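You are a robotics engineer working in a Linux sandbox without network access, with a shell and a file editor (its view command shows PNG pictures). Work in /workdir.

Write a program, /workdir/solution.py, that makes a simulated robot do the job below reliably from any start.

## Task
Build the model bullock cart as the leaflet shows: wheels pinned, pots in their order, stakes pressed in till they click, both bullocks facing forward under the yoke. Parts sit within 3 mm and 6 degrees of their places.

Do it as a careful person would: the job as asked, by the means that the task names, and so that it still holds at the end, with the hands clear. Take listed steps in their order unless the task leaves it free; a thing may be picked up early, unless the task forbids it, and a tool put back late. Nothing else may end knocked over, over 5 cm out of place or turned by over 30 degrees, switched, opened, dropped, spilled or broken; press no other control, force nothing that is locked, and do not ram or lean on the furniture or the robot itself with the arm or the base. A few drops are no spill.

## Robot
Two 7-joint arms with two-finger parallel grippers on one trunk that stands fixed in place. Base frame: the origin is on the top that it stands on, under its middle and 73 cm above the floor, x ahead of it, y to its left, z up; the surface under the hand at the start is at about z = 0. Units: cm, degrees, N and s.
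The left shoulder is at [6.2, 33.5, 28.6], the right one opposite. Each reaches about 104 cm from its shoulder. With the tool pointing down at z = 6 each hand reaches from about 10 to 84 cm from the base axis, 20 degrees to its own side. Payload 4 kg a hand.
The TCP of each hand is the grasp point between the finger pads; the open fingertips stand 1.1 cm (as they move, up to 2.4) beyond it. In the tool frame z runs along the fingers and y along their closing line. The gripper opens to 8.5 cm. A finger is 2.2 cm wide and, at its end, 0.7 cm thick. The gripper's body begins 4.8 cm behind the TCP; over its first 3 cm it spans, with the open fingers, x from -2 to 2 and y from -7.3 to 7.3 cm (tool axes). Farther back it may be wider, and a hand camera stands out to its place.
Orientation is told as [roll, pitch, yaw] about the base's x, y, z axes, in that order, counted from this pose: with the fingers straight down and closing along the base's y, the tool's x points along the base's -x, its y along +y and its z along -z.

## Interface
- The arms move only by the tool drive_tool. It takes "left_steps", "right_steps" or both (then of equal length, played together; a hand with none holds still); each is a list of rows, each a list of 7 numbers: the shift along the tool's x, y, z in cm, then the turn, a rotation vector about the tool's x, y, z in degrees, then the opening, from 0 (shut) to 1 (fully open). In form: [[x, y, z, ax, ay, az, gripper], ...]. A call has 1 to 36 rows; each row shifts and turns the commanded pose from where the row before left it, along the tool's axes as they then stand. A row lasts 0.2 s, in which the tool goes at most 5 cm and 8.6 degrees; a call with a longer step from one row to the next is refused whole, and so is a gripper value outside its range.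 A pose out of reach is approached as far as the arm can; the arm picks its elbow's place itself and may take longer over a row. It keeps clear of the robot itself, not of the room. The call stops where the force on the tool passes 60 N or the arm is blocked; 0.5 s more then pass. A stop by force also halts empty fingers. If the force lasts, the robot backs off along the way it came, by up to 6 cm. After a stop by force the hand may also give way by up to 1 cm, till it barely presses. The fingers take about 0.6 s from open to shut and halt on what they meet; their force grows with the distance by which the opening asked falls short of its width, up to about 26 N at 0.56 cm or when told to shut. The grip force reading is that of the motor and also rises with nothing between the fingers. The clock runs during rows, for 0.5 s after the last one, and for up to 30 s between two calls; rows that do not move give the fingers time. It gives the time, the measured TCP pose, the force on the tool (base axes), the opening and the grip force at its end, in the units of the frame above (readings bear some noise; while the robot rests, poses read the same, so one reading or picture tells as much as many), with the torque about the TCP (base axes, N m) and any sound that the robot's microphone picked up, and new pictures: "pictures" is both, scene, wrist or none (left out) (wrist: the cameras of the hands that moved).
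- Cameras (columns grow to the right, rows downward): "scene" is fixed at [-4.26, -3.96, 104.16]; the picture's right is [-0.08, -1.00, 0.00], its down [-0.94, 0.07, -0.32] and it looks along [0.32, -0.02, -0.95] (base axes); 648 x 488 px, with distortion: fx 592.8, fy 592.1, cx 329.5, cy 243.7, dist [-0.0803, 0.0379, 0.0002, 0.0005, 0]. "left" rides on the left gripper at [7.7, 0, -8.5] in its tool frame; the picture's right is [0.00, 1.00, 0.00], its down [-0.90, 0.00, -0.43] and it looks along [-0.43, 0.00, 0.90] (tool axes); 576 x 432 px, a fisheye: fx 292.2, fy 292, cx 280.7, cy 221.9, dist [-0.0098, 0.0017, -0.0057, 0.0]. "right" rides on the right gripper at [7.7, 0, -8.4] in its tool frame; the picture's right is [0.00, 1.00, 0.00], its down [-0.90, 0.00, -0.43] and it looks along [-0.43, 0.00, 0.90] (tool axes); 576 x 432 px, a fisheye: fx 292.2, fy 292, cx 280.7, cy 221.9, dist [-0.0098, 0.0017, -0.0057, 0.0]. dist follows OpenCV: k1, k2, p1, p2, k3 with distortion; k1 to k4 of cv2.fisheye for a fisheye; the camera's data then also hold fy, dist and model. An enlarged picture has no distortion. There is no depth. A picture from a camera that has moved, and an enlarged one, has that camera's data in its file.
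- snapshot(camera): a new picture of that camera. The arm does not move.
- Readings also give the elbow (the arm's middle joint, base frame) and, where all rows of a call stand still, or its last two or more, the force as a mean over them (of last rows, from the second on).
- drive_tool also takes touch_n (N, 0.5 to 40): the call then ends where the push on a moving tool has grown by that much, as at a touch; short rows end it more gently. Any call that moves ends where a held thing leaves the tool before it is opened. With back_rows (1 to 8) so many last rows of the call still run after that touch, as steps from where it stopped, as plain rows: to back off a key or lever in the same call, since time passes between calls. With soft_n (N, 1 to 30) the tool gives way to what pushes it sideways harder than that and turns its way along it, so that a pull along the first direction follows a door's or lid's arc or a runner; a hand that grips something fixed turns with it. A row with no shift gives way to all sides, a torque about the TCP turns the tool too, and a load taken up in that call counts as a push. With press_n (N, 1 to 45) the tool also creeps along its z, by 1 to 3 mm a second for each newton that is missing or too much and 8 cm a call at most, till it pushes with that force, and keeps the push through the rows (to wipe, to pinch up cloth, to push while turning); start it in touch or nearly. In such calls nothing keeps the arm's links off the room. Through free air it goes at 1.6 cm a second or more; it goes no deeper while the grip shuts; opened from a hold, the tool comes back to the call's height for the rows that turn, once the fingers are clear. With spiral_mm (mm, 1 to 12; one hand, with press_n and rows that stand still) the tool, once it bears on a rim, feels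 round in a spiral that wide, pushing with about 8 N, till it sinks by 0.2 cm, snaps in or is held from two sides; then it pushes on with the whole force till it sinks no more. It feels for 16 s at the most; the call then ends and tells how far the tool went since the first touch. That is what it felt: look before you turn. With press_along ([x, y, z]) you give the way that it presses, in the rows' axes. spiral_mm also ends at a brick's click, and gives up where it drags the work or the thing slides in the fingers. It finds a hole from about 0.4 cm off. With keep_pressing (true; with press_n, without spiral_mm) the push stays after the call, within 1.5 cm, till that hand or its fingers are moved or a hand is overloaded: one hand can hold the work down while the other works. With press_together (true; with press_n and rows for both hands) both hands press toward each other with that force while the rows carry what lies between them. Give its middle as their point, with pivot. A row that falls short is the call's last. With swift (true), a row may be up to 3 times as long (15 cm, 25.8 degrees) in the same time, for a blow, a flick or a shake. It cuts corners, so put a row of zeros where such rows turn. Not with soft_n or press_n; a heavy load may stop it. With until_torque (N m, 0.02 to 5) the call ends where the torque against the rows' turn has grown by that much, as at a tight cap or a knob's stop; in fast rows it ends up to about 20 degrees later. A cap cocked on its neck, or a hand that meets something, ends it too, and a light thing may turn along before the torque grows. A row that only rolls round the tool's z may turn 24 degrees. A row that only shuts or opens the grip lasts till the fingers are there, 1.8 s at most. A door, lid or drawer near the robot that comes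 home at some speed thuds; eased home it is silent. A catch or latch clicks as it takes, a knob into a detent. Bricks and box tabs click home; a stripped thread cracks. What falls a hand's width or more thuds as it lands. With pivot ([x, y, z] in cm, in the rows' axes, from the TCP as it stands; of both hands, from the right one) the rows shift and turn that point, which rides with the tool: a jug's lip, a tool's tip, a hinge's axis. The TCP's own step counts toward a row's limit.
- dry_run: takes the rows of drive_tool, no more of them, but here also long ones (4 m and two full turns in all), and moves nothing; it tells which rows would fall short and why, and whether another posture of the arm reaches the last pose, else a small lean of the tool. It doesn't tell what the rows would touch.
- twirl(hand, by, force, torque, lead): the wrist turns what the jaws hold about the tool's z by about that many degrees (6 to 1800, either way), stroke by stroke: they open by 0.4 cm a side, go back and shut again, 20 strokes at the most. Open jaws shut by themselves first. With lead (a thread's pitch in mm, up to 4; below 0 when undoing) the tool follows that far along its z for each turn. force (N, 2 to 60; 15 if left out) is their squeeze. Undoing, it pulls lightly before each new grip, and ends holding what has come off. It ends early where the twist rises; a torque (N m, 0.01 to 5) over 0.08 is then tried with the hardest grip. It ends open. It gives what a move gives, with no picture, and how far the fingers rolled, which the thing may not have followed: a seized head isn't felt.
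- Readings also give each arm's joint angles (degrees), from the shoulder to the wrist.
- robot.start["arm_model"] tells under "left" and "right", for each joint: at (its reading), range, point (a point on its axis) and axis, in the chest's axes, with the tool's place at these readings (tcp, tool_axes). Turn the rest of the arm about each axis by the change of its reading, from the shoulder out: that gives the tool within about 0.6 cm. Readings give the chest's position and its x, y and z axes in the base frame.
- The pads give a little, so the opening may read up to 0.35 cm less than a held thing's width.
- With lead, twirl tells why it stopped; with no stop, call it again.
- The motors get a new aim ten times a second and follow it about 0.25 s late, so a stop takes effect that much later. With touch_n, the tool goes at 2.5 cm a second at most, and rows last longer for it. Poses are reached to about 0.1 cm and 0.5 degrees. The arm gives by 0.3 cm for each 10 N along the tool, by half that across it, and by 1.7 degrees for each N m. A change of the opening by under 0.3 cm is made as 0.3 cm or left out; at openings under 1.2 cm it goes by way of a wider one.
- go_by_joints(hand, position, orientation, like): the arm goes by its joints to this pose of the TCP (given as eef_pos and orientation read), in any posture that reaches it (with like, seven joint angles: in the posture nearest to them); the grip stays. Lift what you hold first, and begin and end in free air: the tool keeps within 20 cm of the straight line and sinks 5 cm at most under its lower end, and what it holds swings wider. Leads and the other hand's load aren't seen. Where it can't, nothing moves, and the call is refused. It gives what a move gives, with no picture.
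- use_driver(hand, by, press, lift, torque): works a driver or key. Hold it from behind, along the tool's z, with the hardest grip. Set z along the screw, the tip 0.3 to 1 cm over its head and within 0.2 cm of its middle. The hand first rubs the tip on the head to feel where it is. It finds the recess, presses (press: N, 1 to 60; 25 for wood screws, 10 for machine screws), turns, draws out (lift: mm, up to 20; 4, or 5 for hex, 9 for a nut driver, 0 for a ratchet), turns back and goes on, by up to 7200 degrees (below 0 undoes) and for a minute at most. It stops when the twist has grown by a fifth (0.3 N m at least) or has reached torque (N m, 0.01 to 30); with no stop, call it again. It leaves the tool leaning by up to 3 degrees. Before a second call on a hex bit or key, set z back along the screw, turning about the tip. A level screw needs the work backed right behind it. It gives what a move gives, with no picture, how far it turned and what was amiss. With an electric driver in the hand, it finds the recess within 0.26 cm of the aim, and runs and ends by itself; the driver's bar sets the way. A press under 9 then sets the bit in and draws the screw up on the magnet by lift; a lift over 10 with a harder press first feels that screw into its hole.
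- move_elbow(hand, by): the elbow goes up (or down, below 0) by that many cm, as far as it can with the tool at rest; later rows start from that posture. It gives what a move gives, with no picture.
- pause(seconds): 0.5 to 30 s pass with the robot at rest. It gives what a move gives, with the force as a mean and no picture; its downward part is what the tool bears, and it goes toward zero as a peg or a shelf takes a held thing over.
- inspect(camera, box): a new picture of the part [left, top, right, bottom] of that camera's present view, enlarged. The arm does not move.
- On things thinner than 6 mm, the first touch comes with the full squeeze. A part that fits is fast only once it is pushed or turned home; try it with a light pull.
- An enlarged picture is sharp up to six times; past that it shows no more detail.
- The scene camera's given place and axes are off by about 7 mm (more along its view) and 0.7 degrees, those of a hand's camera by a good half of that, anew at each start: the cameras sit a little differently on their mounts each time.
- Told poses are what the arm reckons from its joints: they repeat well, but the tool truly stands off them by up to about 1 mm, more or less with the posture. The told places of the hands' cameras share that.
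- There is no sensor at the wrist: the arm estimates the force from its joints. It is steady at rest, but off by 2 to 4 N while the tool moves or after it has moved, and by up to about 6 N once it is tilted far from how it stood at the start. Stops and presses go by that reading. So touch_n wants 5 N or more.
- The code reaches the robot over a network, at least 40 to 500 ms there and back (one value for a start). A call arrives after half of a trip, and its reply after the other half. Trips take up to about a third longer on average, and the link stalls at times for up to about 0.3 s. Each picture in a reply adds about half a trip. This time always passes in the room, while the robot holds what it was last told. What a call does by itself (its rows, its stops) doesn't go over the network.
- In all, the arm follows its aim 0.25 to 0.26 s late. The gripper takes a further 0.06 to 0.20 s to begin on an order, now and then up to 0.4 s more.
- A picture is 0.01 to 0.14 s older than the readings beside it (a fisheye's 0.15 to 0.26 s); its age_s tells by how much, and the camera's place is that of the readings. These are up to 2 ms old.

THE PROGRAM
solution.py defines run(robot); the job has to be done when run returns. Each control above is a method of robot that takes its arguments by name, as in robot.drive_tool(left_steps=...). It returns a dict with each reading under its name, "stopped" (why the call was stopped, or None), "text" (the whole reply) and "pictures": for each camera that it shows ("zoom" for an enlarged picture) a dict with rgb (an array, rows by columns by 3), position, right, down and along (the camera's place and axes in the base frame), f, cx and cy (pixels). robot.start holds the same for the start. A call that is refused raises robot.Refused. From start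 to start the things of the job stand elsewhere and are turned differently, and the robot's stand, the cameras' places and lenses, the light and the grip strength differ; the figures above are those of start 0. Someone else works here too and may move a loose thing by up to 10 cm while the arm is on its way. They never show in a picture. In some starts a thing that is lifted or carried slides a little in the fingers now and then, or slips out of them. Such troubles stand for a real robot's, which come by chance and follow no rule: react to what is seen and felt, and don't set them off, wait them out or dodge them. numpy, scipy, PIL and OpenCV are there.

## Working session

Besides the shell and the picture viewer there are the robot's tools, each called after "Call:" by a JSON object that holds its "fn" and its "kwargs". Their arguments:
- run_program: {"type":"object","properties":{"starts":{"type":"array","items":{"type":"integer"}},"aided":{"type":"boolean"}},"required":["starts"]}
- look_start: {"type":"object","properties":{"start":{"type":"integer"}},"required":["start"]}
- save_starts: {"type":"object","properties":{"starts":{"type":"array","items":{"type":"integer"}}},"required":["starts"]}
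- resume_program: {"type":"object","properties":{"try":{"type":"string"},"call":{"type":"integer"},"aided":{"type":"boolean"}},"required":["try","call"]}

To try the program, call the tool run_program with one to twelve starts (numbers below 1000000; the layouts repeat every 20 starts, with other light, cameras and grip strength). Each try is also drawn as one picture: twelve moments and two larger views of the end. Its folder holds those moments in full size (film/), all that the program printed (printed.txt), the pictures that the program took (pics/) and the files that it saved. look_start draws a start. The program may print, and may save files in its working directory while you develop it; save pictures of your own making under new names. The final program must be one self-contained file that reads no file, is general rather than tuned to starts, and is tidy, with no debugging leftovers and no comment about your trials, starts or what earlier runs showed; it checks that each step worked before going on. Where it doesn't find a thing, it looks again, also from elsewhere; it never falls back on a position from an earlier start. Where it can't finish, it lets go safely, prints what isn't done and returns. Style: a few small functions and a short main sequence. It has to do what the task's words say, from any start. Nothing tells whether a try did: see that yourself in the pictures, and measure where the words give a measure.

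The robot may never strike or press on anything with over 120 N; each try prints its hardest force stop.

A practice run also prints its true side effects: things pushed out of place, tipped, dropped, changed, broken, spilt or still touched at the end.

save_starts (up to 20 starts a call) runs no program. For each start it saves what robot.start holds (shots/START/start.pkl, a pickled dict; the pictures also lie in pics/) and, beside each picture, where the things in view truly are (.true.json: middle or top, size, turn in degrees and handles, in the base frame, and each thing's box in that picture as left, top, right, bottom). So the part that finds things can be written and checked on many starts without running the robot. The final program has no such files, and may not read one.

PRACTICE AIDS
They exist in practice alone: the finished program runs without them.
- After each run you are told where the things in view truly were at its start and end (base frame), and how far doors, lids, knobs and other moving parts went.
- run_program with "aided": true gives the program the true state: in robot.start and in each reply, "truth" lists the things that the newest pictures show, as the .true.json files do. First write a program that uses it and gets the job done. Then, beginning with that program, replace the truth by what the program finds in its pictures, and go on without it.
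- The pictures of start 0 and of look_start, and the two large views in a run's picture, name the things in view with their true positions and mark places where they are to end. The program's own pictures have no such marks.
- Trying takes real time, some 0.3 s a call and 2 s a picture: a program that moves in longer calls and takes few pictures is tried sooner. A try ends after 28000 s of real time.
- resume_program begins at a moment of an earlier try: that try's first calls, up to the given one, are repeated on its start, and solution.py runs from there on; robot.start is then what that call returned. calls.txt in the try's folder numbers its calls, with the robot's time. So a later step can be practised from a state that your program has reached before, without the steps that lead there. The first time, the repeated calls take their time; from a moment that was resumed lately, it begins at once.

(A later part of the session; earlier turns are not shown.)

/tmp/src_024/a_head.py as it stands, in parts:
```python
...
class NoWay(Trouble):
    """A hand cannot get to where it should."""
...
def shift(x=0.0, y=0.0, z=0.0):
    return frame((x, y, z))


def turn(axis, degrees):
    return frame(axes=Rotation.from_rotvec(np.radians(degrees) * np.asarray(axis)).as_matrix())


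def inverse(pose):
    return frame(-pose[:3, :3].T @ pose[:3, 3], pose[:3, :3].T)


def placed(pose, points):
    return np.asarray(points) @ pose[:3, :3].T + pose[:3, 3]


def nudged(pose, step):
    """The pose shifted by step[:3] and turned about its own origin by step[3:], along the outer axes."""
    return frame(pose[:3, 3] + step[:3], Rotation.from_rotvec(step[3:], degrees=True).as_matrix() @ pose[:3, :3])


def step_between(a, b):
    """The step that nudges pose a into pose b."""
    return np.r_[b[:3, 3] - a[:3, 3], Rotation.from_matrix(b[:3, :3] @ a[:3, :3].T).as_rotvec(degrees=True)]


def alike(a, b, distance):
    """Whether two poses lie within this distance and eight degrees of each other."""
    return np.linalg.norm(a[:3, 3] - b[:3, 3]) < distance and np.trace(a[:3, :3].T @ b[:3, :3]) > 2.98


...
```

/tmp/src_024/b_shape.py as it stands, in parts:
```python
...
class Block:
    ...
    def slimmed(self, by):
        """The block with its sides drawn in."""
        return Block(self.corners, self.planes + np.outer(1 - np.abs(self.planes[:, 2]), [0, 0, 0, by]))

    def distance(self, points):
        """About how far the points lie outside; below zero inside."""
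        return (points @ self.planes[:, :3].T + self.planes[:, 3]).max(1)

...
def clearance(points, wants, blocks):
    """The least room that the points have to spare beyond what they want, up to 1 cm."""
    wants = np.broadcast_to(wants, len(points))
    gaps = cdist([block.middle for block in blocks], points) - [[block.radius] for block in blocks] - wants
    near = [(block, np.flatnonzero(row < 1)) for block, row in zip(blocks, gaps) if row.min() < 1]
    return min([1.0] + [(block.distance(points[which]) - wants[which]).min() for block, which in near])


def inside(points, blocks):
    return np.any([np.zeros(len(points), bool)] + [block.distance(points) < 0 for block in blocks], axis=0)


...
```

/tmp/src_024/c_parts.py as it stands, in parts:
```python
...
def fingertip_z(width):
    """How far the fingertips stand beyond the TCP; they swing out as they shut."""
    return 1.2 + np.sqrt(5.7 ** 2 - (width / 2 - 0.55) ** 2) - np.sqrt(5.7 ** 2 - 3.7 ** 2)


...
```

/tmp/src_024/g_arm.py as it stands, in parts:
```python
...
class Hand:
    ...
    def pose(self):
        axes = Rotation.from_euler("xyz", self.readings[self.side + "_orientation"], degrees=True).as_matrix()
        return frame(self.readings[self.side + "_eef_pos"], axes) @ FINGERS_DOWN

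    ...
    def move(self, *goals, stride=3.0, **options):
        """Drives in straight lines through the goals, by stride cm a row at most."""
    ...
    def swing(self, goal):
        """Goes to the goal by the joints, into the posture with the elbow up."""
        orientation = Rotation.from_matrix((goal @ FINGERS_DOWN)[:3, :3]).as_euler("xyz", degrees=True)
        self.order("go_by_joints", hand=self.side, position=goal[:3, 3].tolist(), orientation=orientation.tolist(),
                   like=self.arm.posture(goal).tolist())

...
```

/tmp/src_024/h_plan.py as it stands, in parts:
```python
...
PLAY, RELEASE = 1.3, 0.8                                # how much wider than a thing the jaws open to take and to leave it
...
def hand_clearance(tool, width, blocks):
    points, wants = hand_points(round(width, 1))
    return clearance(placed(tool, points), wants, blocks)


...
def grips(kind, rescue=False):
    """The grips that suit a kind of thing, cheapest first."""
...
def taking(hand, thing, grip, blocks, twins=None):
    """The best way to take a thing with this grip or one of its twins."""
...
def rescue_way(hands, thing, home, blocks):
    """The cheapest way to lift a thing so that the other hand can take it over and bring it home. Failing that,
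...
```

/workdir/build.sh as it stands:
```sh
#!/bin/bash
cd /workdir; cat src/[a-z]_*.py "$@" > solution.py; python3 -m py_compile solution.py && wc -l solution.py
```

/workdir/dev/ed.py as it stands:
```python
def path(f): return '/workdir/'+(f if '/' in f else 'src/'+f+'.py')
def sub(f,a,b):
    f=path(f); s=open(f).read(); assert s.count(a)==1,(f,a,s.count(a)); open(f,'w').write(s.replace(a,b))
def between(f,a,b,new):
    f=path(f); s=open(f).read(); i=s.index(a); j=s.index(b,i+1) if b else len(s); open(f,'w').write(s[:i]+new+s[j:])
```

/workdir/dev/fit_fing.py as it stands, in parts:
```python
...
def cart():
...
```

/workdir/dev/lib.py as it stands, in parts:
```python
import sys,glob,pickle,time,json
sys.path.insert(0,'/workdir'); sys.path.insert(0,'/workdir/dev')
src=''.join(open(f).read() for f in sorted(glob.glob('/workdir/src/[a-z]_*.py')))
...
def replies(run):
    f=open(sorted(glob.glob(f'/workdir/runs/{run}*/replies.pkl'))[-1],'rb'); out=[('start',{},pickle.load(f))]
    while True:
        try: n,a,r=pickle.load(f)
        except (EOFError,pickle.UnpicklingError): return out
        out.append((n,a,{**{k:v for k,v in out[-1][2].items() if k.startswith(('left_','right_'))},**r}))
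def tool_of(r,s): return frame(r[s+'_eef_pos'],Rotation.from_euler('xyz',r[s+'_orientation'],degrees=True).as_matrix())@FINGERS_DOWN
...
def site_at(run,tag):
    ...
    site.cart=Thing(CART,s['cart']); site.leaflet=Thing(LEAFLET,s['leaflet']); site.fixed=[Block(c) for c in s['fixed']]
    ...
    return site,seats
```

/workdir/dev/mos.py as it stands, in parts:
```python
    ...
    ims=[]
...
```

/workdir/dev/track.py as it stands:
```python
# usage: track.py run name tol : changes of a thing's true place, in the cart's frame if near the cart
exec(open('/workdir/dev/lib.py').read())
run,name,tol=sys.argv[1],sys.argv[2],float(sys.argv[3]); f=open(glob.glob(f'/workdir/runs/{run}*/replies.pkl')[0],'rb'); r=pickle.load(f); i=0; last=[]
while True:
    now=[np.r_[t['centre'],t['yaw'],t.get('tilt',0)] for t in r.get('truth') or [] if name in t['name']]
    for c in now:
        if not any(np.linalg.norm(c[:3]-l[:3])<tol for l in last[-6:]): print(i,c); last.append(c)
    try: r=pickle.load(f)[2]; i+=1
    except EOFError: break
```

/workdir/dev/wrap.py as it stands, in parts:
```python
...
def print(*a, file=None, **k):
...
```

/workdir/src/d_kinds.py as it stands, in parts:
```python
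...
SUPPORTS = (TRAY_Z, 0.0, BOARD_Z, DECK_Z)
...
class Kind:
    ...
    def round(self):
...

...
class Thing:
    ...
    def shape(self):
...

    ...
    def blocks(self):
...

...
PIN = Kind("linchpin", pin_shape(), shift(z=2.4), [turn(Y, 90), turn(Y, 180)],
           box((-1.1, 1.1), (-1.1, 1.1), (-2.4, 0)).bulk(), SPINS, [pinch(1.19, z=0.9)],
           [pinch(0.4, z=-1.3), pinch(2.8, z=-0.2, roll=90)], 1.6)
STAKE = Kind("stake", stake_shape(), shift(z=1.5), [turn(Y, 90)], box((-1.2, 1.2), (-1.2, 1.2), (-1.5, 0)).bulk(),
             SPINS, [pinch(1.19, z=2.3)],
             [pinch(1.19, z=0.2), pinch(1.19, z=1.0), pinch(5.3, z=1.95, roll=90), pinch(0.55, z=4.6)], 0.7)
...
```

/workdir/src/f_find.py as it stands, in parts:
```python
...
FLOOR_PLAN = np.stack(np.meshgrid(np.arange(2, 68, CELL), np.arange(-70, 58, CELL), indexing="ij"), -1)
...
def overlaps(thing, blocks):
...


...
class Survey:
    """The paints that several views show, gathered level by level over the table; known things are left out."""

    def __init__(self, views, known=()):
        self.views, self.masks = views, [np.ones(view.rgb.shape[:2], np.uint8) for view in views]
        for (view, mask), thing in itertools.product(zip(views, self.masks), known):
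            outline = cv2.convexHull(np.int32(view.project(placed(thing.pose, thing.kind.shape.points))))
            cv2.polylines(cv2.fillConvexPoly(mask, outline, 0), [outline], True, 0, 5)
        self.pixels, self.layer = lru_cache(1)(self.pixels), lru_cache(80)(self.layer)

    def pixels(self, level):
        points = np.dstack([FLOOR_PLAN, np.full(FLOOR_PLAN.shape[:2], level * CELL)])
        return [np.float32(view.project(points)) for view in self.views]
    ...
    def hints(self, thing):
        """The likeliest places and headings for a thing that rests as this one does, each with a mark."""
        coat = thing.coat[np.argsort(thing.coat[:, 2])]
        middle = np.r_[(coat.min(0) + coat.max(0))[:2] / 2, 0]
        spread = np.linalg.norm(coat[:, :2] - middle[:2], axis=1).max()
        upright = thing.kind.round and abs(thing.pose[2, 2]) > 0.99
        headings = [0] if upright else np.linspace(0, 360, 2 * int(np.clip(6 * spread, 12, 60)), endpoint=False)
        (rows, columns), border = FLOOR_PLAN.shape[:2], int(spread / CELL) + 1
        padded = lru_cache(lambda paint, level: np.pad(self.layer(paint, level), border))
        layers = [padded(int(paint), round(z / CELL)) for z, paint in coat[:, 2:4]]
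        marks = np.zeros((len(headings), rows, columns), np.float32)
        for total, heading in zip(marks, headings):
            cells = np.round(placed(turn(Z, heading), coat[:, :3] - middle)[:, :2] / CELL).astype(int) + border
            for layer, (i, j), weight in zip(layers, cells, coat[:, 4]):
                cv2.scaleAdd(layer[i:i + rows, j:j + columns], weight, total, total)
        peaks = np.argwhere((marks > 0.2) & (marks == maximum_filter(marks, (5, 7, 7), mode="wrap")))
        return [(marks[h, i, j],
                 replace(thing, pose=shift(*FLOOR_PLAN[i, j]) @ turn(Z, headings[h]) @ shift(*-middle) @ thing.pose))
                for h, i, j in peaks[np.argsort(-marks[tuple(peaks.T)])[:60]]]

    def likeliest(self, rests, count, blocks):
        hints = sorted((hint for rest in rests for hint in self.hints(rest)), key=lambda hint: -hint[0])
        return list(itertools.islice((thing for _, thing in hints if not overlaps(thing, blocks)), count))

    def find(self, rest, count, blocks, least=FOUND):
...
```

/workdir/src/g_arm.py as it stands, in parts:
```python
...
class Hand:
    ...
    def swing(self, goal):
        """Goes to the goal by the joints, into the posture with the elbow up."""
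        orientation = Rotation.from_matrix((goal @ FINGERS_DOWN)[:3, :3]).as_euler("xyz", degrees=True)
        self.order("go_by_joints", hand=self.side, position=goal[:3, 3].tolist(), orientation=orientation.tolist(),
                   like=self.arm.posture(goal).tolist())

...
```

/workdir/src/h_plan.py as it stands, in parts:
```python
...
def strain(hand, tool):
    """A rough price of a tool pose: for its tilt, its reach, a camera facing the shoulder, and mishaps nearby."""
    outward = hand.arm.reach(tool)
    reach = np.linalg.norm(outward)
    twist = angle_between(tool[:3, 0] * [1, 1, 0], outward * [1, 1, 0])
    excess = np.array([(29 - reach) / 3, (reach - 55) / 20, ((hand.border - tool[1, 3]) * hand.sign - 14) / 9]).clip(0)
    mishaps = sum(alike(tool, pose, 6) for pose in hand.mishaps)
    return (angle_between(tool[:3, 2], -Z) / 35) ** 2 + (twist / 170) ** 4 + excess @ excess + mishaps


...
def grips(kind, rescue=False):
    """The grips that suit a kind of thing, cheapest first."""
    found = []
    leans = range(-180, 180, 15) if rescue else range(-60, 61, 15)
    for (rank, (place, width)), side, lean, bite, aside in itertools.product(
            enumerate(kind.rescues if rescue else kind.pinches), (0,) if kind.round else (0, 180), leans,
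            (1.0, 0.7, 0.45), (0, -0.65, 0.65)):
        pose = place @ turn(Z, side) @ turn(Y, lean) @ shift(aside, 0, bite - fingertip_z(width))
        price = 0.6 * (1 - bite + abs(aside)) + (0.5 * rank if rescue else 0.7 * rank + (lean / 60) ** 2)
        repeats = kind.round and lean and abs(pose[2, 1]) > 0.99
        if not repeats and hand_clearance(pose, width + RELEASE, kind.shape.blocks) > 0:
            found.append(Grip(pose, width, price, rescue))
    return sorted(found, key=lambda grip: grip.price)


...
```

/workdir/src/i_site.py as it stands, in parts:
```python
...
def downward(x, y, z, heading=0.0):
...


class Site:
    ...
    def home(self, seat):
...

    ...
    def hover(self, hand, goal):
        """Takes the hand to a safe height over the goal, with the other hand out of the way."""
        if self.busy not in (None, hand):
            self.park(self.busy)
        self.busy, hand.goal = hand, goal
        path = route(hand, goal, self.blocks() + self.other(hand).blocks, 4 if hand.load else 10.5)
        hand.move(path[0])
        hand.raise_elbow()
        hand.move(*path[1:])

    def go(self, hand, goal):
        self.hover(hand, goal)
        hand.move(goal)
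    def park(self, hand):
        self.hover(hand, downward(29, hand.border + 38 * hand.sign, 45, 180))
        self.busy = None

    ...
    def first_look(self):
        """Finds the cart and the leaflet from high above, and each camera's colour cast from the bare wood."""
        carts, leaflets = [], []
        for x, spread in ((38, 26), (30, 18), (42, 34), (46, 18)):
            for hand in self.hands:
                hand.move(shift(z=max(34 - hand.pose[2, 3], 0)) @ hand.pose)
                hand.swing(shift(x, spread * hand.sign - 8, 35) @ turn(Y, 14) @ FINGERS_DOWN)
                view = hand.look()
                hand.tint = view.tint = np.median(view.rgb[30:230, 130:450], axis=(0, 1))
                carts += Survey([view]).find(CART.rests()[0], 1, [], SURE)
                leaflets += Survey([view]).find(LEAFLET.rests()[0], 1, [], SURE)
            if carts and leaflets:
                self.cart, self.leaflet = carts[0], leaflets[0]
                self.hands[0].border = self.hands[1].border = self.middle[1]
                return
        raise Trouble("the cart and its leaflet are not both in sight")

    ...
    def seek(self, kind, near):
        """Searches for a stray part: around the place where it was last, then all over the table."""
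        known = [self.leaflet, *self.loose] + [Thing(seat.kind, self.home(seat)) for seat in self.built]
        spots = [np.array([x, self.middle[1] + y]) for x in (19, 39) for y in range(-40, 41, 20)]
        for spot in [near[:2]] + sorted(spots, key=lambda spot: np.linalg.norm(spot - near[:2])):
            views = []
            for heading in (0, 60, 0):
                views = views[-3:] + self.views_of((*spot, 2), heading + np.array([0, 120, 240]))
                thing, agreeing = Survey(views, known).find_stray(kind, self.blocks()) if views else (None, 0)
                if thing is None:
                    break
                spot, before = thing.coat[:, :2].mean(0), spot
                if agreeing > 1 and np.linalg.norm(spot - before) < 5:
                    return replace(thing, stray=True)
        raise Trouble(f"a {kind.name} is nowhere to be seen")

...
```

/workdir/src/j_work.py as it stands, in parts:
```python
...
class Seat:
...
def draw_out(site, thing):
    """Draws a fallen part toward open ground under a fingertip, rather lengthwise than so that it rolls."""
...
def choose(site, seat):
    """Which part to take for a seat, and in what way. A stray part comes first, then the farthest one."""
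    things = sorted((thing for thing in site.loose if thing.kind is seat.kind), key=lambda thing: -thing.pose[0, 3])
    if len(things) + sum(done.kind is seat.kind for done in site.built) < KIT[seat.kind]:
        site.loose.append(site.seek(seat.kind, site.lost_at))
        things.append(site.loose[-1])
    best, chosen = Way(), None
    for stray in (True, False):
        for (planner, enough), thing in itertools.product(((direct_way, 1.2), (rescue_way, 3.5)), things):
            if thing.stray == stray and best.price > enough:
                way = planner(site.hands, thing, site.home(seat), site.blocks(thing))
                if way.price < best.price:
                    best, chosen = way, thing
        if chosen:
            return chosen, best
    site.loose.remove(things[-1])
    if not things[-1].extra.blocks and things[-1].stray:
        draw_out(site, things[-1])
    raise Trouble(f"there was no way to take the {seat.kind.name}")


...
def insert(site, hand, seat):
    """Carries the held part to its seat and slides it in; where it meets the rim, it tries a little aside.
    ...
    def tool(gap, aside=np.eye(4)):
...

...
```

```bash
cd /workdir; cat > /tmp/e.py <<'EOF'
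import sys; sys.path.insert(0,'/workdir/dev')
from ed import *
sub('h_plan','''    excess = np.array([(29 - reach) / 3, (reach - 55) / 20, ((hand.border - tool[1, 3]) * hand.sign - 14) / 9]).clip(0)
''','''    across = (hand.border - tool[1, 3]) * hand.sign
    excess = np.array([(29 - reach) / 3, (reach - 55) / 20, (across - 14) / 9, (13 - tool[0, 3]) / 2]).clip(0)
''')
sub('f_find','''    def likeliest(self, rests, count, blocks):
        hints = sorted((hint for rest in rests for hint in self.hints(rest)), key=lambda hint: -hint[0])
        return list(itertools.islice((thing for _, thing in hints if not overlaps(thing, blocks)), count))
''','''    def likeliest(self, rests, count, blocks):
        hints = sorted((hint for rest in rests for hint in self.hints(rest)), key=lambda hint: -hint[0])
        return list(itertools.islice((thing for _, thing in hints if not overlaps(thing, blocks)), count))
''')
sub('f_find','''    """The paints that several views show, gathered level by level over the table; known things are left out."""

    def __init__(self, views, known=()):
''','''    """The paints that several views show, gathered level by level over the table, or only around a spot on it.
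    Known things are left out."""

    def __init__(self, views, known=(), spot=None):
        self.area = True if spot is None else np.linalg.norm(FLOOR_PLAN - spot, axis=2) < 18
''')
sub('f_find','peaks = np.argwhere((marks > 0.2) & ','peaks = np.argwhere(self.area & (marks > 0.2) & ')
sub('i_site','Survey(views, known).find_stray','Survey(views, known, spot).find_stray')
sub('i_site','''        hand.move(*path[1:])
''','''        hand.move(*path[1:])
        if not alike(hand.pose, path[-1], 3):
            raise NoWay(f"the {hand.side} hand did not get to {goal[:3, 3].round(1)}")
''')
sub('i_site','''        self.hover(hand, downward(29, hand.border + 38 * hand.sign, 45, 180))
''','''        berth = downward(29, hand.border + 38 * hand.sign, 45, 180)
        try:
            self.hover(hand, berth)
        except NoWay:
            hand.swing(berth)
''')
sub('i_site','''                hand.move(shift(z=max(34 - hand.pose[2, 3], 0)) @ hand.pose)
''','')
sub('g_arm','''        """Goes to the goal by the joints, into the posture with the elbow up."""
''','''        """Rises well above the work and goes to the goal by the joints, into the posture with the elbow up."""
        self.move(shift(z=max(34 - self.pose[2, 3], 0)) @ self.pose)
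''')
sub('j_work','''    site.loose.remove(things[-1])
''','''    site.loose.remove(things[-1])
    site.unsure, site.lost_at = True, things[-1].pose[:3, 3]
''')
EOF
python3 /tmp/e.py; ./build.sh
cat > /tmp/arr.py <<'EOF'
# how far did long moves end from where their rows led? 
exec(open('/workdir/dev/lib.py').read())
import os
worst=[]
for d in sorted(glob.glob('/workdir/runs/02[67]_start*')):
    f=open(d+'/replies.pkl','rb'); last=pickle.load(f); rd={k:v for k,v in last.items() if k.startswith(('left_','right_'))}; i=0; xs=99
    while True:
        try: n,a,r=pickle.load(f)
        except Exception: break
        i+=1
        if n=='drive_tool' and not r['stopped']:
            s='left' if 'left_steps' in a else 'right'; P=tool_of(rd,s)
            for row in a[s+'_steps']: P=P@nudged(np.eye(4),np.array(row[:6]))
            e=step_between(P,tool_of(r,s)); worst.append((round(np.linalg.norm(e[:3]),2),round(np.linalg.norm(e[3:]),1),os.path.basename(d),i,len(a[s+'_steps']))); xs=min(xs,P[0,3])
        rd.update({k:v for k,v in r.items() if k.startswith(('left_','right_'))})
    print(os.path.basename(d),'least x %.1f'%xs,end='; ')
print(); print(sorted(worst)[-6:]); print(sorted(worst,key=lambda w:w[1])[-6:])
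EOF
python3 /tmp/arr.py
```

```text
1729 solution.py
026_start40 least x 19.7; 026_start41 least x 29.0; 026_start42 least x 19.3; 026_start43 least x 25.6; 026_start45 least x 21.5; 026_start47 least x 28.8; 026_start51 least x 24.3; 026_start53 least x 24.9; 026_start55 least x 24.0; 026_start56 least x 26.2; 026_start58 least x 14.2; 026_start59 least x 26.1; 027_start61 least x 20.1; 027_start64 least x 25.1; 027_start66 least x 24.8; 027_start67 least x 24.1; 027_start68 least x 19.8; 027_start70 least x 24.6; 027_start72 least x 9.0; 027_start73 least x 18.9; 027_start77 least x 20.2; 027_start79 least x 21.2; 
[(np.float64(0.75), np.float64(0.7), '027_start67', 440, 4), (np.float64(0.75), np.float64(1.1), '026_start58', 574, 4), (np.float64(0.79), np.float64(0.6), '027_start67', 370, 4), (np.float64(0.81), np.float64(0.7), '027_start64', 434, 4), (np.float64(0.81), np.float64(0.9), '026_start56', 498, 4), (np.float64(0.88), np.float64(1.0), '027_start64', 505, 4)]
[(np.float64(0.55), np.float64(0.9), '027_start77', 312, 4), (np.float64(0.59), np.float64(1.0), '026_start40', 487, 4), (np.float64(0.55), np.float64(1.0), '026_start42', 334, 4), (np.float64(0.88), np.float64(1.0), '027_start64', 505, 4), (np.float64(0.7), np.float64(1.1), '026_start56', 392, 4), (np.float64(0.75), np.float64(1.1), '026_start58', 574, 4)]
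```

```bash
cd /workdir; grep -n "def tray_shape" -A8 src/c_parts.py; grep -n "def hand_blocks" -B30 -A22 src/c_parts.py | sed -n 1,70p; grep -n "def pin_shape" -A14 src/c_parts.py; cat > dev/mc.py <<'EOF'
# mc.py seed n : how often can a dropped stake or pin be had?
exec(open('/workdir/dev/lib.py').read())
rng=np.random.default_rng(int(sys.argv[1])); runs=sorted(d.split('/')[-1] for d in glob.glob('/workdir/runs/027_start*'))
class Stop(Exception): pass
def boom(*a,**k): raise Stop
out=[]
for n in range(int(sys.argv[2])):
    run=runs[rng.integers(len(runs))]; i=int(rng.choice([2,3,7,8,9,10,11,12])); site,seats=site_at(run,'fill %d'%i); seat=seats[i]; kind=seat.kind
    src=sorted((t for t in site.loose if t.kind is kind),key=lambda t:-t.pose[0,3])[0]; site.loose.remove(src); blocks=site.blocks()
    while True:
        p=src.pose[:2,3]+(site.home(seat)[:2,3]-src.pose[:2,3])*rng.uniform()+rng.normal(0,3,2)
        P=shift(*p)@turn(Z,rng.uniform(0,360))@turn(Y,90); mid=placed(P,kind.shape.points).mean(0); P=shift(*(p-mid[:2]))@P
        pts=placed(P,kind.shape.points); pts[:,2]-=pts[:,2].min()
        z=next(z for z in np.arange(14,-0.1,-0.05) if z<0.01 or clearance(pts+(z-0.04)*Z,0,blocks)<0)
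        s=[s for s in SUPPORTS if abs(s-z)<0.11]
        if s and inside(np.array([[*p,s[0]-0.1]]),blocks)[0]: break
    thing=Thing(kind,shift(z=s[0]-placed(P,kind.shape.points)[:,2].min())@P,stray=True); t=time.time()
    way=rescue_way(site.hands,thing,site.home(seat),blocks); res='%.1f'%way.price
    if way.price==np.inf:
        for h in site.hands: h.open_to=boom
        try: draw_out(site,thing)
        except Stop: res='drag'
        except NoWay: res='NONE'
    c=inverse(site.cart.pose)@thing.pose
    print(run[4:],i,kind.name,'z',s[0],'at',placed(inverse(site.cart.pose),[*p,0])[:2].round(1),'dir',c[:2,2].round(1),res,flush=True); out.append((run,i,thing.pose,res))
pickle.dump(out,open('/tmp/mc%s.pkl'%sys.argv[1],'wb'))
EOF
(OMP_NUM_THREADS=1 timeout 560 python3 dev/mc.py 1 70 > /tmp/mc1.txt 2>&1 &  OMP_NUM_THREADS=1 timeout 560 python3 dev/mc.py 2 70 > /tmp/mc2.txt 2>&1; wait); cat /tmp/mc[12].txt | awk '{r=$NF; if (r!="drag"&&r!="NONE") r=(r+0<6?"ok":"lift"); c[$3" z"$5" "r]++} END{for(k in c) print k,c[k]}' | sort
```

```text
79:def tray_shape():
80-    long_side, short_side = (box((-half, half), (-0.22, 0.22), (0, 1.6), spacing=0.6) for half in (14.4, 10.4))
81-    corner = long_side.at(shift(y=10.2)) + short_side.at(shift(x=14.2) @ turn(Z, 90))
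82-    return corner + corner.at(turn(Z, 180)) + box((-14, 14), (-10, 10), (0, TRAY_Z)).bulk()
83-
84-
85-def fingertip_z(width):
86-    """How far the fingertips stand beyond the TCP; they swing out as they shut."""
87-    return 1.2 + np.sqrt(5.7 ** 2 - (width / 2 - 0.55) ** 2) - np.sqrt(5.7 ** 2 - 3.7 ** 2)
88-
89-
90-def finger_shape():
91-    """One finger, from the middle of its pad's tip."""
92-    corner = [(0.62 + 0.48 * np.cos(a), 0.48 * np.sin(a) - 0.48) for a in np.radians([0, 22.5, 45, 67.5, 90])]
93-    pad = prism([(-1.1, -3.75), (1.1, -3.75), *corner, *[(-x, z) for x, z in corner[::-1]]], -0.66, 0, "plain",
94-                spacing=0.2)
95-    back = prism([(-3.2, 0.66), (-0.65, 0.66), (-0.65, 1.15), (-1.14, 1.345), (-3.2, 1.345)], -0.7, 0.7, "plain",
96-                 spacing=0.2)
97-    return pad.at(turn(X, 90)) + back.at(turn(Y, -90))
98-
99-
100-FINGER = finger_shape()
101-PALM = together([box((-2, 2), (-2.2, 2.2), (-7.5, -4.8)), box((-3.8, 3.8), (-4.2, 4.2), (-19, -7.5)),
102-                 box((-5.9, -3.6), (-1.5, 1.5), (-13, -8.0))]).bulk()
103-CAMERA_AND_WRIST = box((3.8, 9.6), (-1.6, 1.6), (-13.5, -8.0)).blocks + [column(4.8, -36, -19)]
104-
105-
106-@lru_cache
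107-def gripper_shape(width):
108-    """The gripper at this opening, in the tool's frame, without its camera."""
109-    y, z = width / 2, fingertip_z(width)
110-    knuckle = Block([(x, *p) for x in (-1.5, 1.5) for p in ((y + 0.15, z - 3.2), (y + 1.45, z - 3.2), (0.5, -8), (2, -8))])
111-    elbow = 7.0 + 0.05 * y
112-    link = Block([(x, *p) for x in (-1.4, 1.4)
113-                  for p in ((y + 1, z - 3.7), (y + 3.1, z - 4.6), (elbow, z - 9.8), (3, -9))])
114-    finger = FINGER.at(shift(0, y, z)) + Shape(blocks=[knuckle, link])
115-    return finger + finger.at(turn(Z, 180)) + PALM
116-
117-
118:def hand_blocks(tool, width):
119-    return [block.at(tool) for block in gripper_shape(round(width, 1)).blocks + CAMERA_AND_WRIST]
40:def pin_shape():
41-    profile = [(0, -1.6), (0.1, -1.6), (0.2, -1.33), (0.2, 0), (0.52, 0), (0.595, 0.08), (0.595, 1.05), (0.47, 1.2),
42-               (0, 1.2)]
43-    return lathe(profile, "yellow", [(0, 3), (4, 8)], spacing=0.12)
44-
45-
46-def pot_shape(paint):
47-    profile = [(0, 0), (1.11, 0), (1.24, 0.19), (1.24, 1.05), (1.69, 1.99), (1.76, 2.29), (1.7, 2.67), (0.93, 3.8),
48-               (0.92, 4.25), (1.25, 4.62), (1.25, 4.98), (0, 4.98)]
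49-    return lathe(profile, paint, [(0, 3), (3, 7), (7, 8), (8, 11)], sides=32)
50-
51-
52-def stake_shape():
53-    profile = [(0, -0.7), (0.17, -0.7), (0.31, -0.46), (0.31, 0), (0.59, 0.03), (0.59, 0.55), (0.52, 0.78),
54-               (0.59, 1.05), (0.59, 2.35), (0.52, 2.6), (0.59, 2.75), (0.59, 3.3), (0.275, 3.3), (0.275, 4.32),
linchpin z0.0 drag 1
linchpin z0.6 drag 1
linchpin z0.6 lift 3
linchpin z0.6 ok 1
linchpin z1.5 ok 1
linchpin z8.5 lift 1
linchpin z8.5 ok 1
stake z0.0 ok 2
stake z0.6 drag 3
stake z0.6 lift 2
stake z0.6 ok 17
stake z1.5 ok 10
stake z8.5 ok 2
```

```bash
cd /workdir; grep -h "drag" /tmp/mc[12].txt; show(){ awk -v a=$2 -v b=$3 '/^ +#[0-9]+/{n=substr($1,2)+0} n>=a && n<=b' runs/029_start$1/log.txt | cut -c1-150; }; show 16 187 194; python3 dev/track.py 029_start16 linchpin 0.4 | head -12; show 1 160 166; show 1 208 214; python3 dev/track.py 029_start1/ linchpin 0.4 2>/dev/null;  sed -i "s#runs/{run}\*/replies.pkl')\[0\]#runs/{run}/replies.pkl')[0]#" dev/track.py;  python3 dev/track.py 029_start1 linchpin 0.4 | grep -v "^1[1-5]"
```

```text
start66 9 stake z 0.6 at [-29.6   6.2] dir [-0.2 -1. ] drag
start70 2 linchpin z 0.6 at [-15.2  -2.7] dir [-0.9  0.5] drag
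start72 9 stake z 0.6 at [-13.2  -1. ] dir [-0.2  1. ] drag
start67 2 linchpin z 0.0 at [-7.4 -8.2] dir [ 0.9 -0.4] drag
start66 10 stake z 0.6 at [-25.4   0.4] dir [-0.2  1. ] drag
   #187 l 1r  [29.37 -6.91 14.6 ] [0.  0.2 4.8] F [0.9 0.8 0.7] w 0.0 
   #188 l 1r  [29.37 -6.91 14.59] [0.  0.2 4.8] F [0.8 0.7 0.7] w 0.0 
   #189 l 36r  [35.87  5.65 13.79] [  0.   -0.5 162.3] F [-0.3  0.2  1.8] w 0.0 
   #190 l 4r  [36.67  7.38 13.07] [  -0.2    0.  -179.6] F [0.2 0.4 0.9] w 0.0 
   #191 l 3r  [36.74  7.27  5.35] [ -0.2   0.3 179.9] F [0.  1.4 2. ] w 0.0 
   #192 l 7r {'touch_n': 6} [36.69  7.17  4.18] [  0.2  -0.1 179.6] F [-0.2 -0.1  2.9] w 0.0 stopped in row 7 (left hand): the force on the tool chang
   #193 l 11r {'touch_n': 20} [37.43 10.12  3.99] [  0.3  -0.1 179.6] F [-0.2 -1.7  2.1] w 0.0 
   #194 l 5r  [37.47 10.11  5.98] [  0.3   0.  179.6] F [-0.6  1.2  0.7] w 0.0 
!! trouble 3 there was no way to take the linchpin call 194 ['fetch', 'choose']
>> Trying again: there was no way to take the linchpin.
== free call 194
0 [34.6 15.3  2.2  0.   0. ]
0 [39.  15.3  2.2  0.   0. ]
75 [39.  15.3  6.3  0.   0. ]
77 [38.9 15.3  8.2  0.   0. ]
78 [  35.9    7.3    1.2 -120.    92. ]
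160 [34.6 15.3  6.2  0.   0. ]
162 [34.6 15.3  9.2  0.   0. ]
163 [29.9 -6.8 12.7  5.   0. ]
166 [30.  -6.8  8.8  5.   0. ]
170 [29.9 -6.7  6.8  5.   0. ]
193 [36.2  7.7  1.2 49.  92. ]
275 [36.8  7.4  5.4 50.  92. ]
   #160 l 1r  [25.95  3.42 14.47] [ 0.1 -6.9  6.4] F [-0.3 -0.6 -1.1] w 0.0 
   #161 l 1r  [25.92  3.47 15.03] [ 0.  -6.9  6.5] F [-0.5 -0.9 -1.3] w 0.0 
   #162 l 26r  [30.58 19.94 13.  ] [  0.    0.  150.1] F [-1.4 -1.9 -0.6] w 0.0 
   #163 l 3r  [30.61 19.89  5.34] [  0.   -0.1 150. ] F [-2.1 -1.   0.4] w 0.0 
   #164 l 7r {'touch_n': 6} [30.63 19.97  4.17] [  0.   0. 150.] F [-1.  -0.8  0.6] w 0.0 stopped in row 7 (left hand): the force on the tool changed 
   #165 l 12r {'touch_n': 20} [32.1  22.54  4.02] [  0.1   0.  150.1] F [-1.1 -2.7  0.4] w 0.0 
   #166 l 5r  [32.13 22.55  6.02] [  0.    0.1 150. ] F [-0.8 -2.5 -0.5] w 0.0 
!! trouble 3 there was no way to take the linchpin call 166 ['fetch', 'choose']
>> Trying again: there was no way to take the linchpin.
== free call 166
   #208 l 1r  [34.69 24.12 18.02] [   0.4    0.2 -150.3] F [ 0.5 -1.7 -0.5] w 0.0 
   #209 l 1r  [34.69 24.12 18.02] [   0.4    0.2 -150.3] F [ 0.2 -1.6 -0.5] w 0.0 
   #210 l 9r  [30.66 20.57 13.07] [ -0.1  -0.2 164.9] F [ 0.3 -1.8  0.7] w 0.0 
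   #211 l 3r  [30.66 20.52  5.27] [ -0.1  -0.3 165. ] F [ 0.6 -1.6  0. ] w 0.0 
   #212 l 6r {'touch_n': 6} [30.67 20.59  4.15] [  0.4   0.3 165. ] F [ 0.1 -1.2  0.6] w 0.0 stopped in row 6 (left hand): the force on the tool chang
   #213 l 12r {'touch_n': 20} [32.14 23.16  3.97] [  0.4   0.3 165. ] F [-0.9 -2.2  0.4] w 0.0 
   #214 l 5r  [32.17 23.17  5.94] [  0.4   0.4 165. ] F [-0.1 -1.2 -0.7] w 0.0 
!! trouble 3 there was no way to take the linchpin call 214 ['fetch', 'choose']
>> Trying again: there was no way to take the linchpin.
== free call 214
0 [28.4 25.9  2.2  2.   0. ]
0 [32.8 26.   2.2  2.   0. ]
74 [32.8 26.   6.2  2.   0. ]
76 [32.8 26.  10.3  2.   0. ]
77 [ 29.8  19.6   1.2 120.   92. ]
213 [ 29.6  20.3   1.2 111.   92. ]
```

```bash
cd /workdir; cat > dev/mc.py <<'EOF'
# mc.py seed seconds : places where a dropped stake or pin cannot be lifted
exec(open('/workdir/dev/lib.py').read())
def liftable(site,thing):
    blocks=site.blocks(); near=[b.slimmed(0.25) for b in blocks]
    return any(taking(h,thing,g,near).price<np.inf for g in grips(thing.kind,True)+grips(thing.kind) for h in site.hands[:1])
def state(run,i):
    site,seats=site_at(run,'fill %d'%i); seat=seats[i]; src=[t for t in site.loose if t.kind is seat.kind][0]; site.loose.remove(src); return site,seat,src
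if __name__=='__main__':
  rng=np.random.default_rng(int(sys.argv[1])); runs=sorted(d.split('/')[-1] for d in glob.glob('/workdir/runs/027_start*')); t0=time.time(); out=[]; n=0
  while time.time()-t0<int(sys.argv[2]):
    run=runs[rng.integers(len(runs))]; i=int(rng.choice([3,12,12])); site,seat,src=state(run,i); kind=seat.kind; blocks=site.blocks()
    a,b=(np.array([src.pose[:2,3]+np.array([rng.uniform(0,22) if i==12 else rng.uniform(0,4.4),0]),placed(site.cart.pose,[rng.choice([-6,0,6]) if i==12 else 0,rng.choice([-1,1])*abs(seat.pose[1,3]),0])[:2]]))
    while True:
        p=a+(b-a)*rng.uniform()+rng.normal(0,3,2)
        P=shift(*p)@turn(Z,rng.uniform(0,360))@turn(Y,90); mid=placed(P,kind.shape.points).mean(0); P=shift(*(p-mid[:2]))@P
        pts=placed(P,kind.shape.points[::4]); pts[:,2]-=pts[:,2].min()
        s=[s for s in SUPPORTS if inside(np.array([[*p,s-0.1]]),blocks)[0] and clearance(pts+(s+0.05)*Z,0,blocks)>0]
        if s: break
    thing=Thing(kind,shift(z=max(s)-placed(P,kind.shape.points)[:,2].min())@P,stray=True); n+=1
    if not liftable(site,thing):
        print(run[4:],i,kind.name,'z',max(s),'at',placed(inverse(site.cart.pose),[*p,0])[:2].round(1),'dir',(inverse(site.cart.pose)@thing.pose)[:2,2].round(1),flush=True); out.append((run,i,thing.pose))
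  print(len(out),'of',n); pickle.dump(out,open('/tmp/mc%s.pkl'%sys.argv[1],'wb'))
EOF
(OMP_NUM_THREADS=1 python3 dev/mc.py 1 420 > /tmp/mc1.txt 2>&1 &  OMP_NUM_THREADS=1 python3 dev/mc.py 2 420 > /tmp/mc2.txt 2>&1; wait); tail -n 22 /tmp/mc[12].txt
```

```text
==> /tmp/mc1.txt <==
start77 12 stake z 1.5 at [-4.7  3.8] dir [0.6 0.8]
start73 3 linchpin z 0.6 at [-13.5  -2.8] dir [-0.4 -0.9]
start70 12 stake z 1.5 at [-3.7  1.7] dir [0.5 0.9]
start79 12 stake z 1.5 at [-5.3 -4. ] dir [ 0.2 -1. ]
start68 3 linchpin z 0.6 at [-16.9  10.5] dir [-0.8 -0.5]
start66 12 stake z 0.0 at [-9.8  0. ] dir [ 0.3 -0.9]
start64 12 stake z 0.0 at [-1.   9.5] dir [-1.  -0.3]
start61 3 linchpin z 1.5 at [-4.9  5.1] dir [-0.3 -0.9]
start72 3 linchpin z 0.0 at [-8.3  9.4] dir [ 0.5 -0.9]
start79 3 linchpin z 0.6 at [-13.7   5.1] dir [-0.3  0.9]
start72 12 stake z 1.5 at [-4.1 -1.4] dir [0.9 0.4]
start68 12 stake z 8.5 at [-2.7 -2.2] dir [-1.  -0.1]
start66 3 linchpin z 0.0 at [-3.3  9.2] dir [-0.2  1. ]
start73 12 stake z 0.6 at [-13.    2.2] dir [ 0.4 -0.9]
start79 12 stake z 0.0 at [-9.8 -2.3] dir [-0.6  0.8]
start77 3 linchpin z 1.5 at [-2.8 -4.8] dir [-0.2  1. ]
start70 3 linchpin z 0.6 at [-20.6  -0.2] dir [-0.7 -0.7]
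start61 12 stake z 1.5 at [-6.1 -3.1] dir [ 0.1 -1. ]
start70 3 linchpin z 0.6 at [-20.6  -0.4] dir [0.8 0.5]
start61 3 linchpin z 0.0 at [-9.4  3.3] dir [1.  0.1]
start66 12 stake z 0.6 at [-18.7   4.7] dir [-0.4 -0.9]
24 of 59

==> /tmp/mc2.txt <==
start61 12 stake z 1.5 at [-3.6  0.1] dir [-0.6 -0.8]
start72 3 linchpin z 0.0 at [-4.2  8.9] dir [-0.6 -0.8]
start73 12 stake z 1.5 at [-7.8 -0. ] dir [0.6 0.8]
start72 12 stake z 0.6 at [-24.6  -6.2] dir [-0.3  1. ]
start79 12 stake z 0.0 at [-9.6 -3.8] dir [-0.4  0.9]
start66 3 linchpin z 0.0 at [-9.4 -1.5] dir [0.5 0.9]
start67 12 stake z 0.6 at [-16.5  -4.8] dir [-1.  -0.2]
start66 3 linchpin z 0.0 at [-3.2 -8.5] dir [-1.   0.1]
start77 12 stake z 0.6 at [-18.5  -0.1] dir [-0.1 -1. ]
start79 12 stake z 1.5 at [4.  4.2] dir [0.9 0.4]
start61 3 linchpin z 1.5 at [-3.6  6.7] dir [-1.   0.1]
start73 3 linchpin z 0.0 at [ 2.8 -8.6] dir [ 1.  -0.2]
start66 12 stake z 1.5 at [-6.9  0.2] dir [ 0.4 -0.9]
start68 12 stake z 1.5 at [-4.  -1.5] dir [ 0.8 -0.6]
start73 3 linchpin z 0.6 at [-18.1   0.1] dir [-0.2 -1. ]
start68 12 stake z 0.0 at [-9.8 -4.1] dir [0.5 0.9]
start61 12 stake z 1.5 at [-7.  -2.7] dir [ 0.1 -1. ]
start68 12 stake z 1.5 at [-5.7 -3.7] dir [ 0.2 -1. ]
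start64 12 stake z 8.5 at [-1.9  1.1] dir [0.3 1. ]
start77 3 linchpin z 0.0 at [-9.3  4.4] dir [-0.2 -1. ]
start72 3 linchpin z 1.5 at [-4.4  5.3] dir [-1.  -0.2]
21 of 74
```

```bash
cd /workdir; cat > dev/mc2.py <<'EOF'
# best clearance for the unliftable samples, by variant
__name__='x'; exec(open('/workdir/dev/mc.py').read())
def cand(kind,bites):
    out=[]
    for (place,width),lean,bite,aside in itertools.product(kind.rescues+kind.pinches,range(-180,180,15),bites,(0,-0.65,0.65)):
        pose=place@turn(Y,lean)@shift(aside,0,bite-fingertip_z(width))
        if not(lean and abs(pose[2,1])>0.99) and hand_clearance(pose,width+RELEASE,kind.shape.blocks)>0: out.append((pose,width))
    return out
C={(k,b):cand(k,b) for k in(PIN,STAKE) for b in((0.45,),(0.15,))}
for run,i,pose in pickle.load(open('/tmp/mc%s.pkl'%sys.argv[1],'rb')):
    site,seat,src=state(run,i); kind=seat.kind; mid=placed(pose,kind.shape.points).mean(0)
    blocks=[b for b in site.blocks() if b.distance(mid[None])[0]<22]; res=[]
    for bites in((0.45,),(0.15,)):
        tools=[(pose@t@p,w) for p,w in C[kind,bites] for t in kind.twins]; tools=[(t,w) for t,w in tools if t[2,2]<-0.4]
        for play in (1.3,0.6):
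            res.append(max(hand_clearance(t,w+play,blocks) for t,w in tools))
    print(kind.name[:3],placed(inverse(site.cart.pose),mid).round(1),np.round(res,2),flush=True)
EOF
(OMP_NUM_THREADS=1 python3 dev/mc2.py 1 > /tmp/mc1.txt 2>&1 &  OMP_NUM_THREADS=1 python3 dev/mc2.py 2 > /tmp/mc2.txt 2>&1; wait); cat /tmp/mc[12].txt | sort -k2,2 | tr -s ' ' 
```

```text
lin [ 2.8 -8.6 0.6] [-0.34 -0.31 -0.4 -0.21]
sta [-1. 9.5 0.6] [-0.27 -0.2 -0.15 -0. ]
sta [-1.9 1.1 9.1] [-0.4 -0.24 -0.42 -0.23]
sta [-13. 2.2 1.2] [-0.25 -0.22 -0.1 -0.11]
lin [-13.5 -2.8 1.2] [ 0.03 -0.06 0.04 0.15]
lin [-13.7 5.1 1.2] [-0.29 -0.28 -0.29 -0.26]
sta [-16.5 -4.8 1.2] [-0.33 -0.21 -0.22 -0.03]
lin [-16.9 10.5 1.2] [0.03 0.09 0.07 0.27]
lin [-18.1 0.1 1.2] [-0.46 -0.36 -0.36 -0.3 ]
sta [-18.5 -0.1 1.1] [-0.39 -0.36 -0.29 -0.28]
sta [-18.7 4.7 1.2] [-0.36 -0.15 -0.1 -0.01]
sta [-2.2 -2. 9.1] [-0.4 -0.3 -0.27 -0.25]
sta [-2.7 -2.2 9.1] [-0.47 -0.47 -0.4 -0.41]
lin [-2.8 -4.8 2.1] [-0.41 -0.38 -0.39 -0.34]
lin [-20.6 -0.2 1.2] [-0.2 -0.31 -0.11 -0.19]
lin [-20.6 -0.4 1.2] [ 0.06 -0.1 0.07 -0.02]
sta [-24.6 -6.2 1.2] [-0.11 -0.16 -0.03 0.02]
lin [-3.2 -8.5 0.6] [-0.13 -0.21 0.16 0.08]
lin [-3.3 9.2 0.6] [0.12 0.08 0.4 0.37]
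sta [-3.3 2.7 2.1] [-0.58 -0.51 -0.5 -0.43]
lin [-3.6 6.7 2.1] [-0.05 -0.2 0.01 -0.16]
sta [-3.6 0.1 2.1] [-0.07 -0.17 0.03 -0.12]
sta [-3.7 1.7 2.1] [-0.71 -0.66 -0.63 -0.59]
sta [-4. 0.2 2.1] [-0.29 -0.33 -0.31 -0.35]
sta [-4. -1.5 2.1] [-0.55 -0.61 -0.52 -0.53]
sta [-4.1 -1.4 2.1] [-0.3 -0.32 -0.17 -0.1 ]
lin [-4.2 8.9 0.6] [-0.3 -0.23 -0.02 0.06]
lin [-4.4 5.3 2.1] [-0.31 -0.33 -0.3 -0.22]
sta [-4.7 3.8 2.1] [-0.16 -0.3 -0.03 -0.38]
lin [-4.9 5.1 2.1] [-0.23 -0.2 -0.02 -0.06]
sta [-5.3 -4. 2.1] [-0.1 -0.18 0.1 -0.03]
sta [-5.7 -3.7 2.1] [0.22 0.07 0.1 0.12]
sta [-6.1 -3.1 2.1] [0.2 0.24 0.14 0.1 ]
sta [-6.9 0.2 2.1] [ 0.05 -0.04 0.02 0.01]
sta [-7. -2.7 2.1] [0.37 0.24 0.58 0.45]
sta [-7.8 -0. 2.1] [0.13 0.27 0.26 0.32]
lin [-8.3 9.4 0.6] [0.12 0.08 0.28 0.29]
lin [-9.3 4.4 0.6] [-0.32 -0.3 -0.25 -0.24]
lin [-9.4 3.3 0.6] [-0.26 -0.25 -0.18 -0.14]
lin [-9.4 -1.5 0.6] [-0.32 -0.22 -0.28 -0.13]
sta [-9.6 -3.8 0.6] [-0.37 -0.35 -0.29 -0.29]
sta [-9.8 0. 0.6] [-0.33 -0.31 -0.28 -0.22]
sta [-9.8 -2.3 0.6] [-0.31 -0.29 -0.1 -0.27]
sta [-9.8 -4.1 0.6] [-0.25 -0.13 -0.18 -0.06]
sta [4. 4.2 2.1] [0.15 0.15 0.25 0.28]
```

```bash
cd /workdir; cat > dev/mc3.py <<'EOF'
# are the samples liftable with the present source, by either hand?
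__name__='x'; exec(open('/workdir/dev/mc.py').read())
for n,(run,i,pose) in enumerate(pickle.load(open('/tmp/mc%s.pkl'%sys.argv[1],'rb'))):
    site,seat,src=state(run,i); kind=seat.kind; mid=placed(pose,kind.shape.points).mean(0); t=time.time()
    near=[b.slimmed(0.25) for b in site.blocks()]; thing=Thing(kind,pose)
    w=next((w for g in grips(kind,True)+grips(kind) for h in site.hands for w in [taking(h,thing,g,near)] if w.price<np.inf),None)
    print(sys.argv[1],n,kind.name[:3],placed(inverse(site.cart.pose),mid).round(1),w and '%.1f %s'%(w.price,w.hand.side),flush=True)
EOF
cat > /tmp/e.py <<'EOF'
import sys; sys.path.insert(0,'/workdir/dev')
from ed import *
sub('h_plan','''            (1.0, 0.7, 0.45), (0, -0.65, 0.65)):''','''            (1.0, 0.7, 0.45, 0.15)[:3 + rescue], (0, -0.65, 0.65)):''')
EOF
python3 /tmp/e.py
(OMP_NUM_THREADS=1 python3 dev/mc3.py 1 > /tmp/mc1.txt 2>&1 &  OMP_NUM_THREADS=1 python3 dev/mc3.py 2 > /tmp/mc2.txt 2>&1; wait); cat /tmp/mc[12].txt | tr -s ' ' | sort -k4,4 | paste - - | column -t -s$'\t'
```

```text
Still running in the background as job /tmp/bash_jobs.1000/a2b4abc6df83 (pid 30538).
```

```bash
cat /tmp/mc[12].txt | tr -s ' ' | sort -k4,4 | paste - - -
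```

```text
2 11 lin [ 2.8 -8.6 0.6] None	1 9 sta [-1. 9.5 0.6] 3.2 right	2 18 sta [-1.9 1.1 9.1] None
1 16 sta [-13. 2.2 1.2] None	1 4 lin [-13.5 -2.8 1.2] 1.3 left	1 12 lin [-13.7 5.1 1.2] None
2 6 sta [-16.5 -4.8 1.2] None	1 7 lin [-16.9 10.5 1.2] None	2 14 lin [-18.1 0.1 1.2] None
2 8 sta [-18.5 -0.1 1.1] None	1 23 sta [-18.7 4.7 1.2] None	1 2 sta [-2.2 -2. 9.1] None
1 14 sta [-2.7 -2.2 9.1] None	1 18 lin [-2.8 -4.8 2.1] None	1 19 lin [-20.6 -0.2 1.2] None
1 21 lin [-20.6 -0.4 1.2] None	2 3 sta [-24.6 -6.2 1.2] 3.2 left	2 7 lin [-3.2 -8.5 0.6] 2.2 left
1 0 sta [-3.3 2.7 2.1] None	1 15 lin [-3.3 9.2 0.6] None	2 0 sta [-3.6 0.1 2.1] None
2 10 lin [-3.6 6.7 2.1] None	1 5 sta [-3.7 1.7 2.1] None	1 1 sta [-4. 0.2 2.1] None
2 13 sta [-4. -1.5 2.1] None	1 13 sta [-4.1 -1.4 2.1] None	2 1 lin [-4.2 8.9 0.6] None
2 20 lin [-4.4 5.3 2.1] None	1 3 sta [-4.7 3.8 2.1] None	1 10 lin [-4.9 5.1 2.1] None
1 6 sta [-5.3 -4. 2.1] 4.5 right	2 17 sta [-5.7 -3.7 2.1] 4.6 right	1 20 sta [-6.1 -3.1 2.1] None
2 12 sta [-6.9 0.2 2.1] 2.6 left	2 16 sta [-7. -2.7 2.1] 3.5 right	2 2 sta [-7.8 -0. 2.1] 2.1 right
1 11 lin [-8.3 9.4 0.6] None	2 19 lin [-9.3 4.4 0.6] None	1 22 lin [-9.4 3.3 0.6] None
2 5 lin [-9.4 -1.5 0.6] None	2 4 sta [-9.6 -3.8 0.6] None	1 17 sta [-9.8 -2.3 0.6] None
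1 8 sta [-9.8 0. 0.6] None	2 15 sta [-9.8 -4.1 0.6] None	2 9 sta [4. 4.2 2.1] 4.1 left
```

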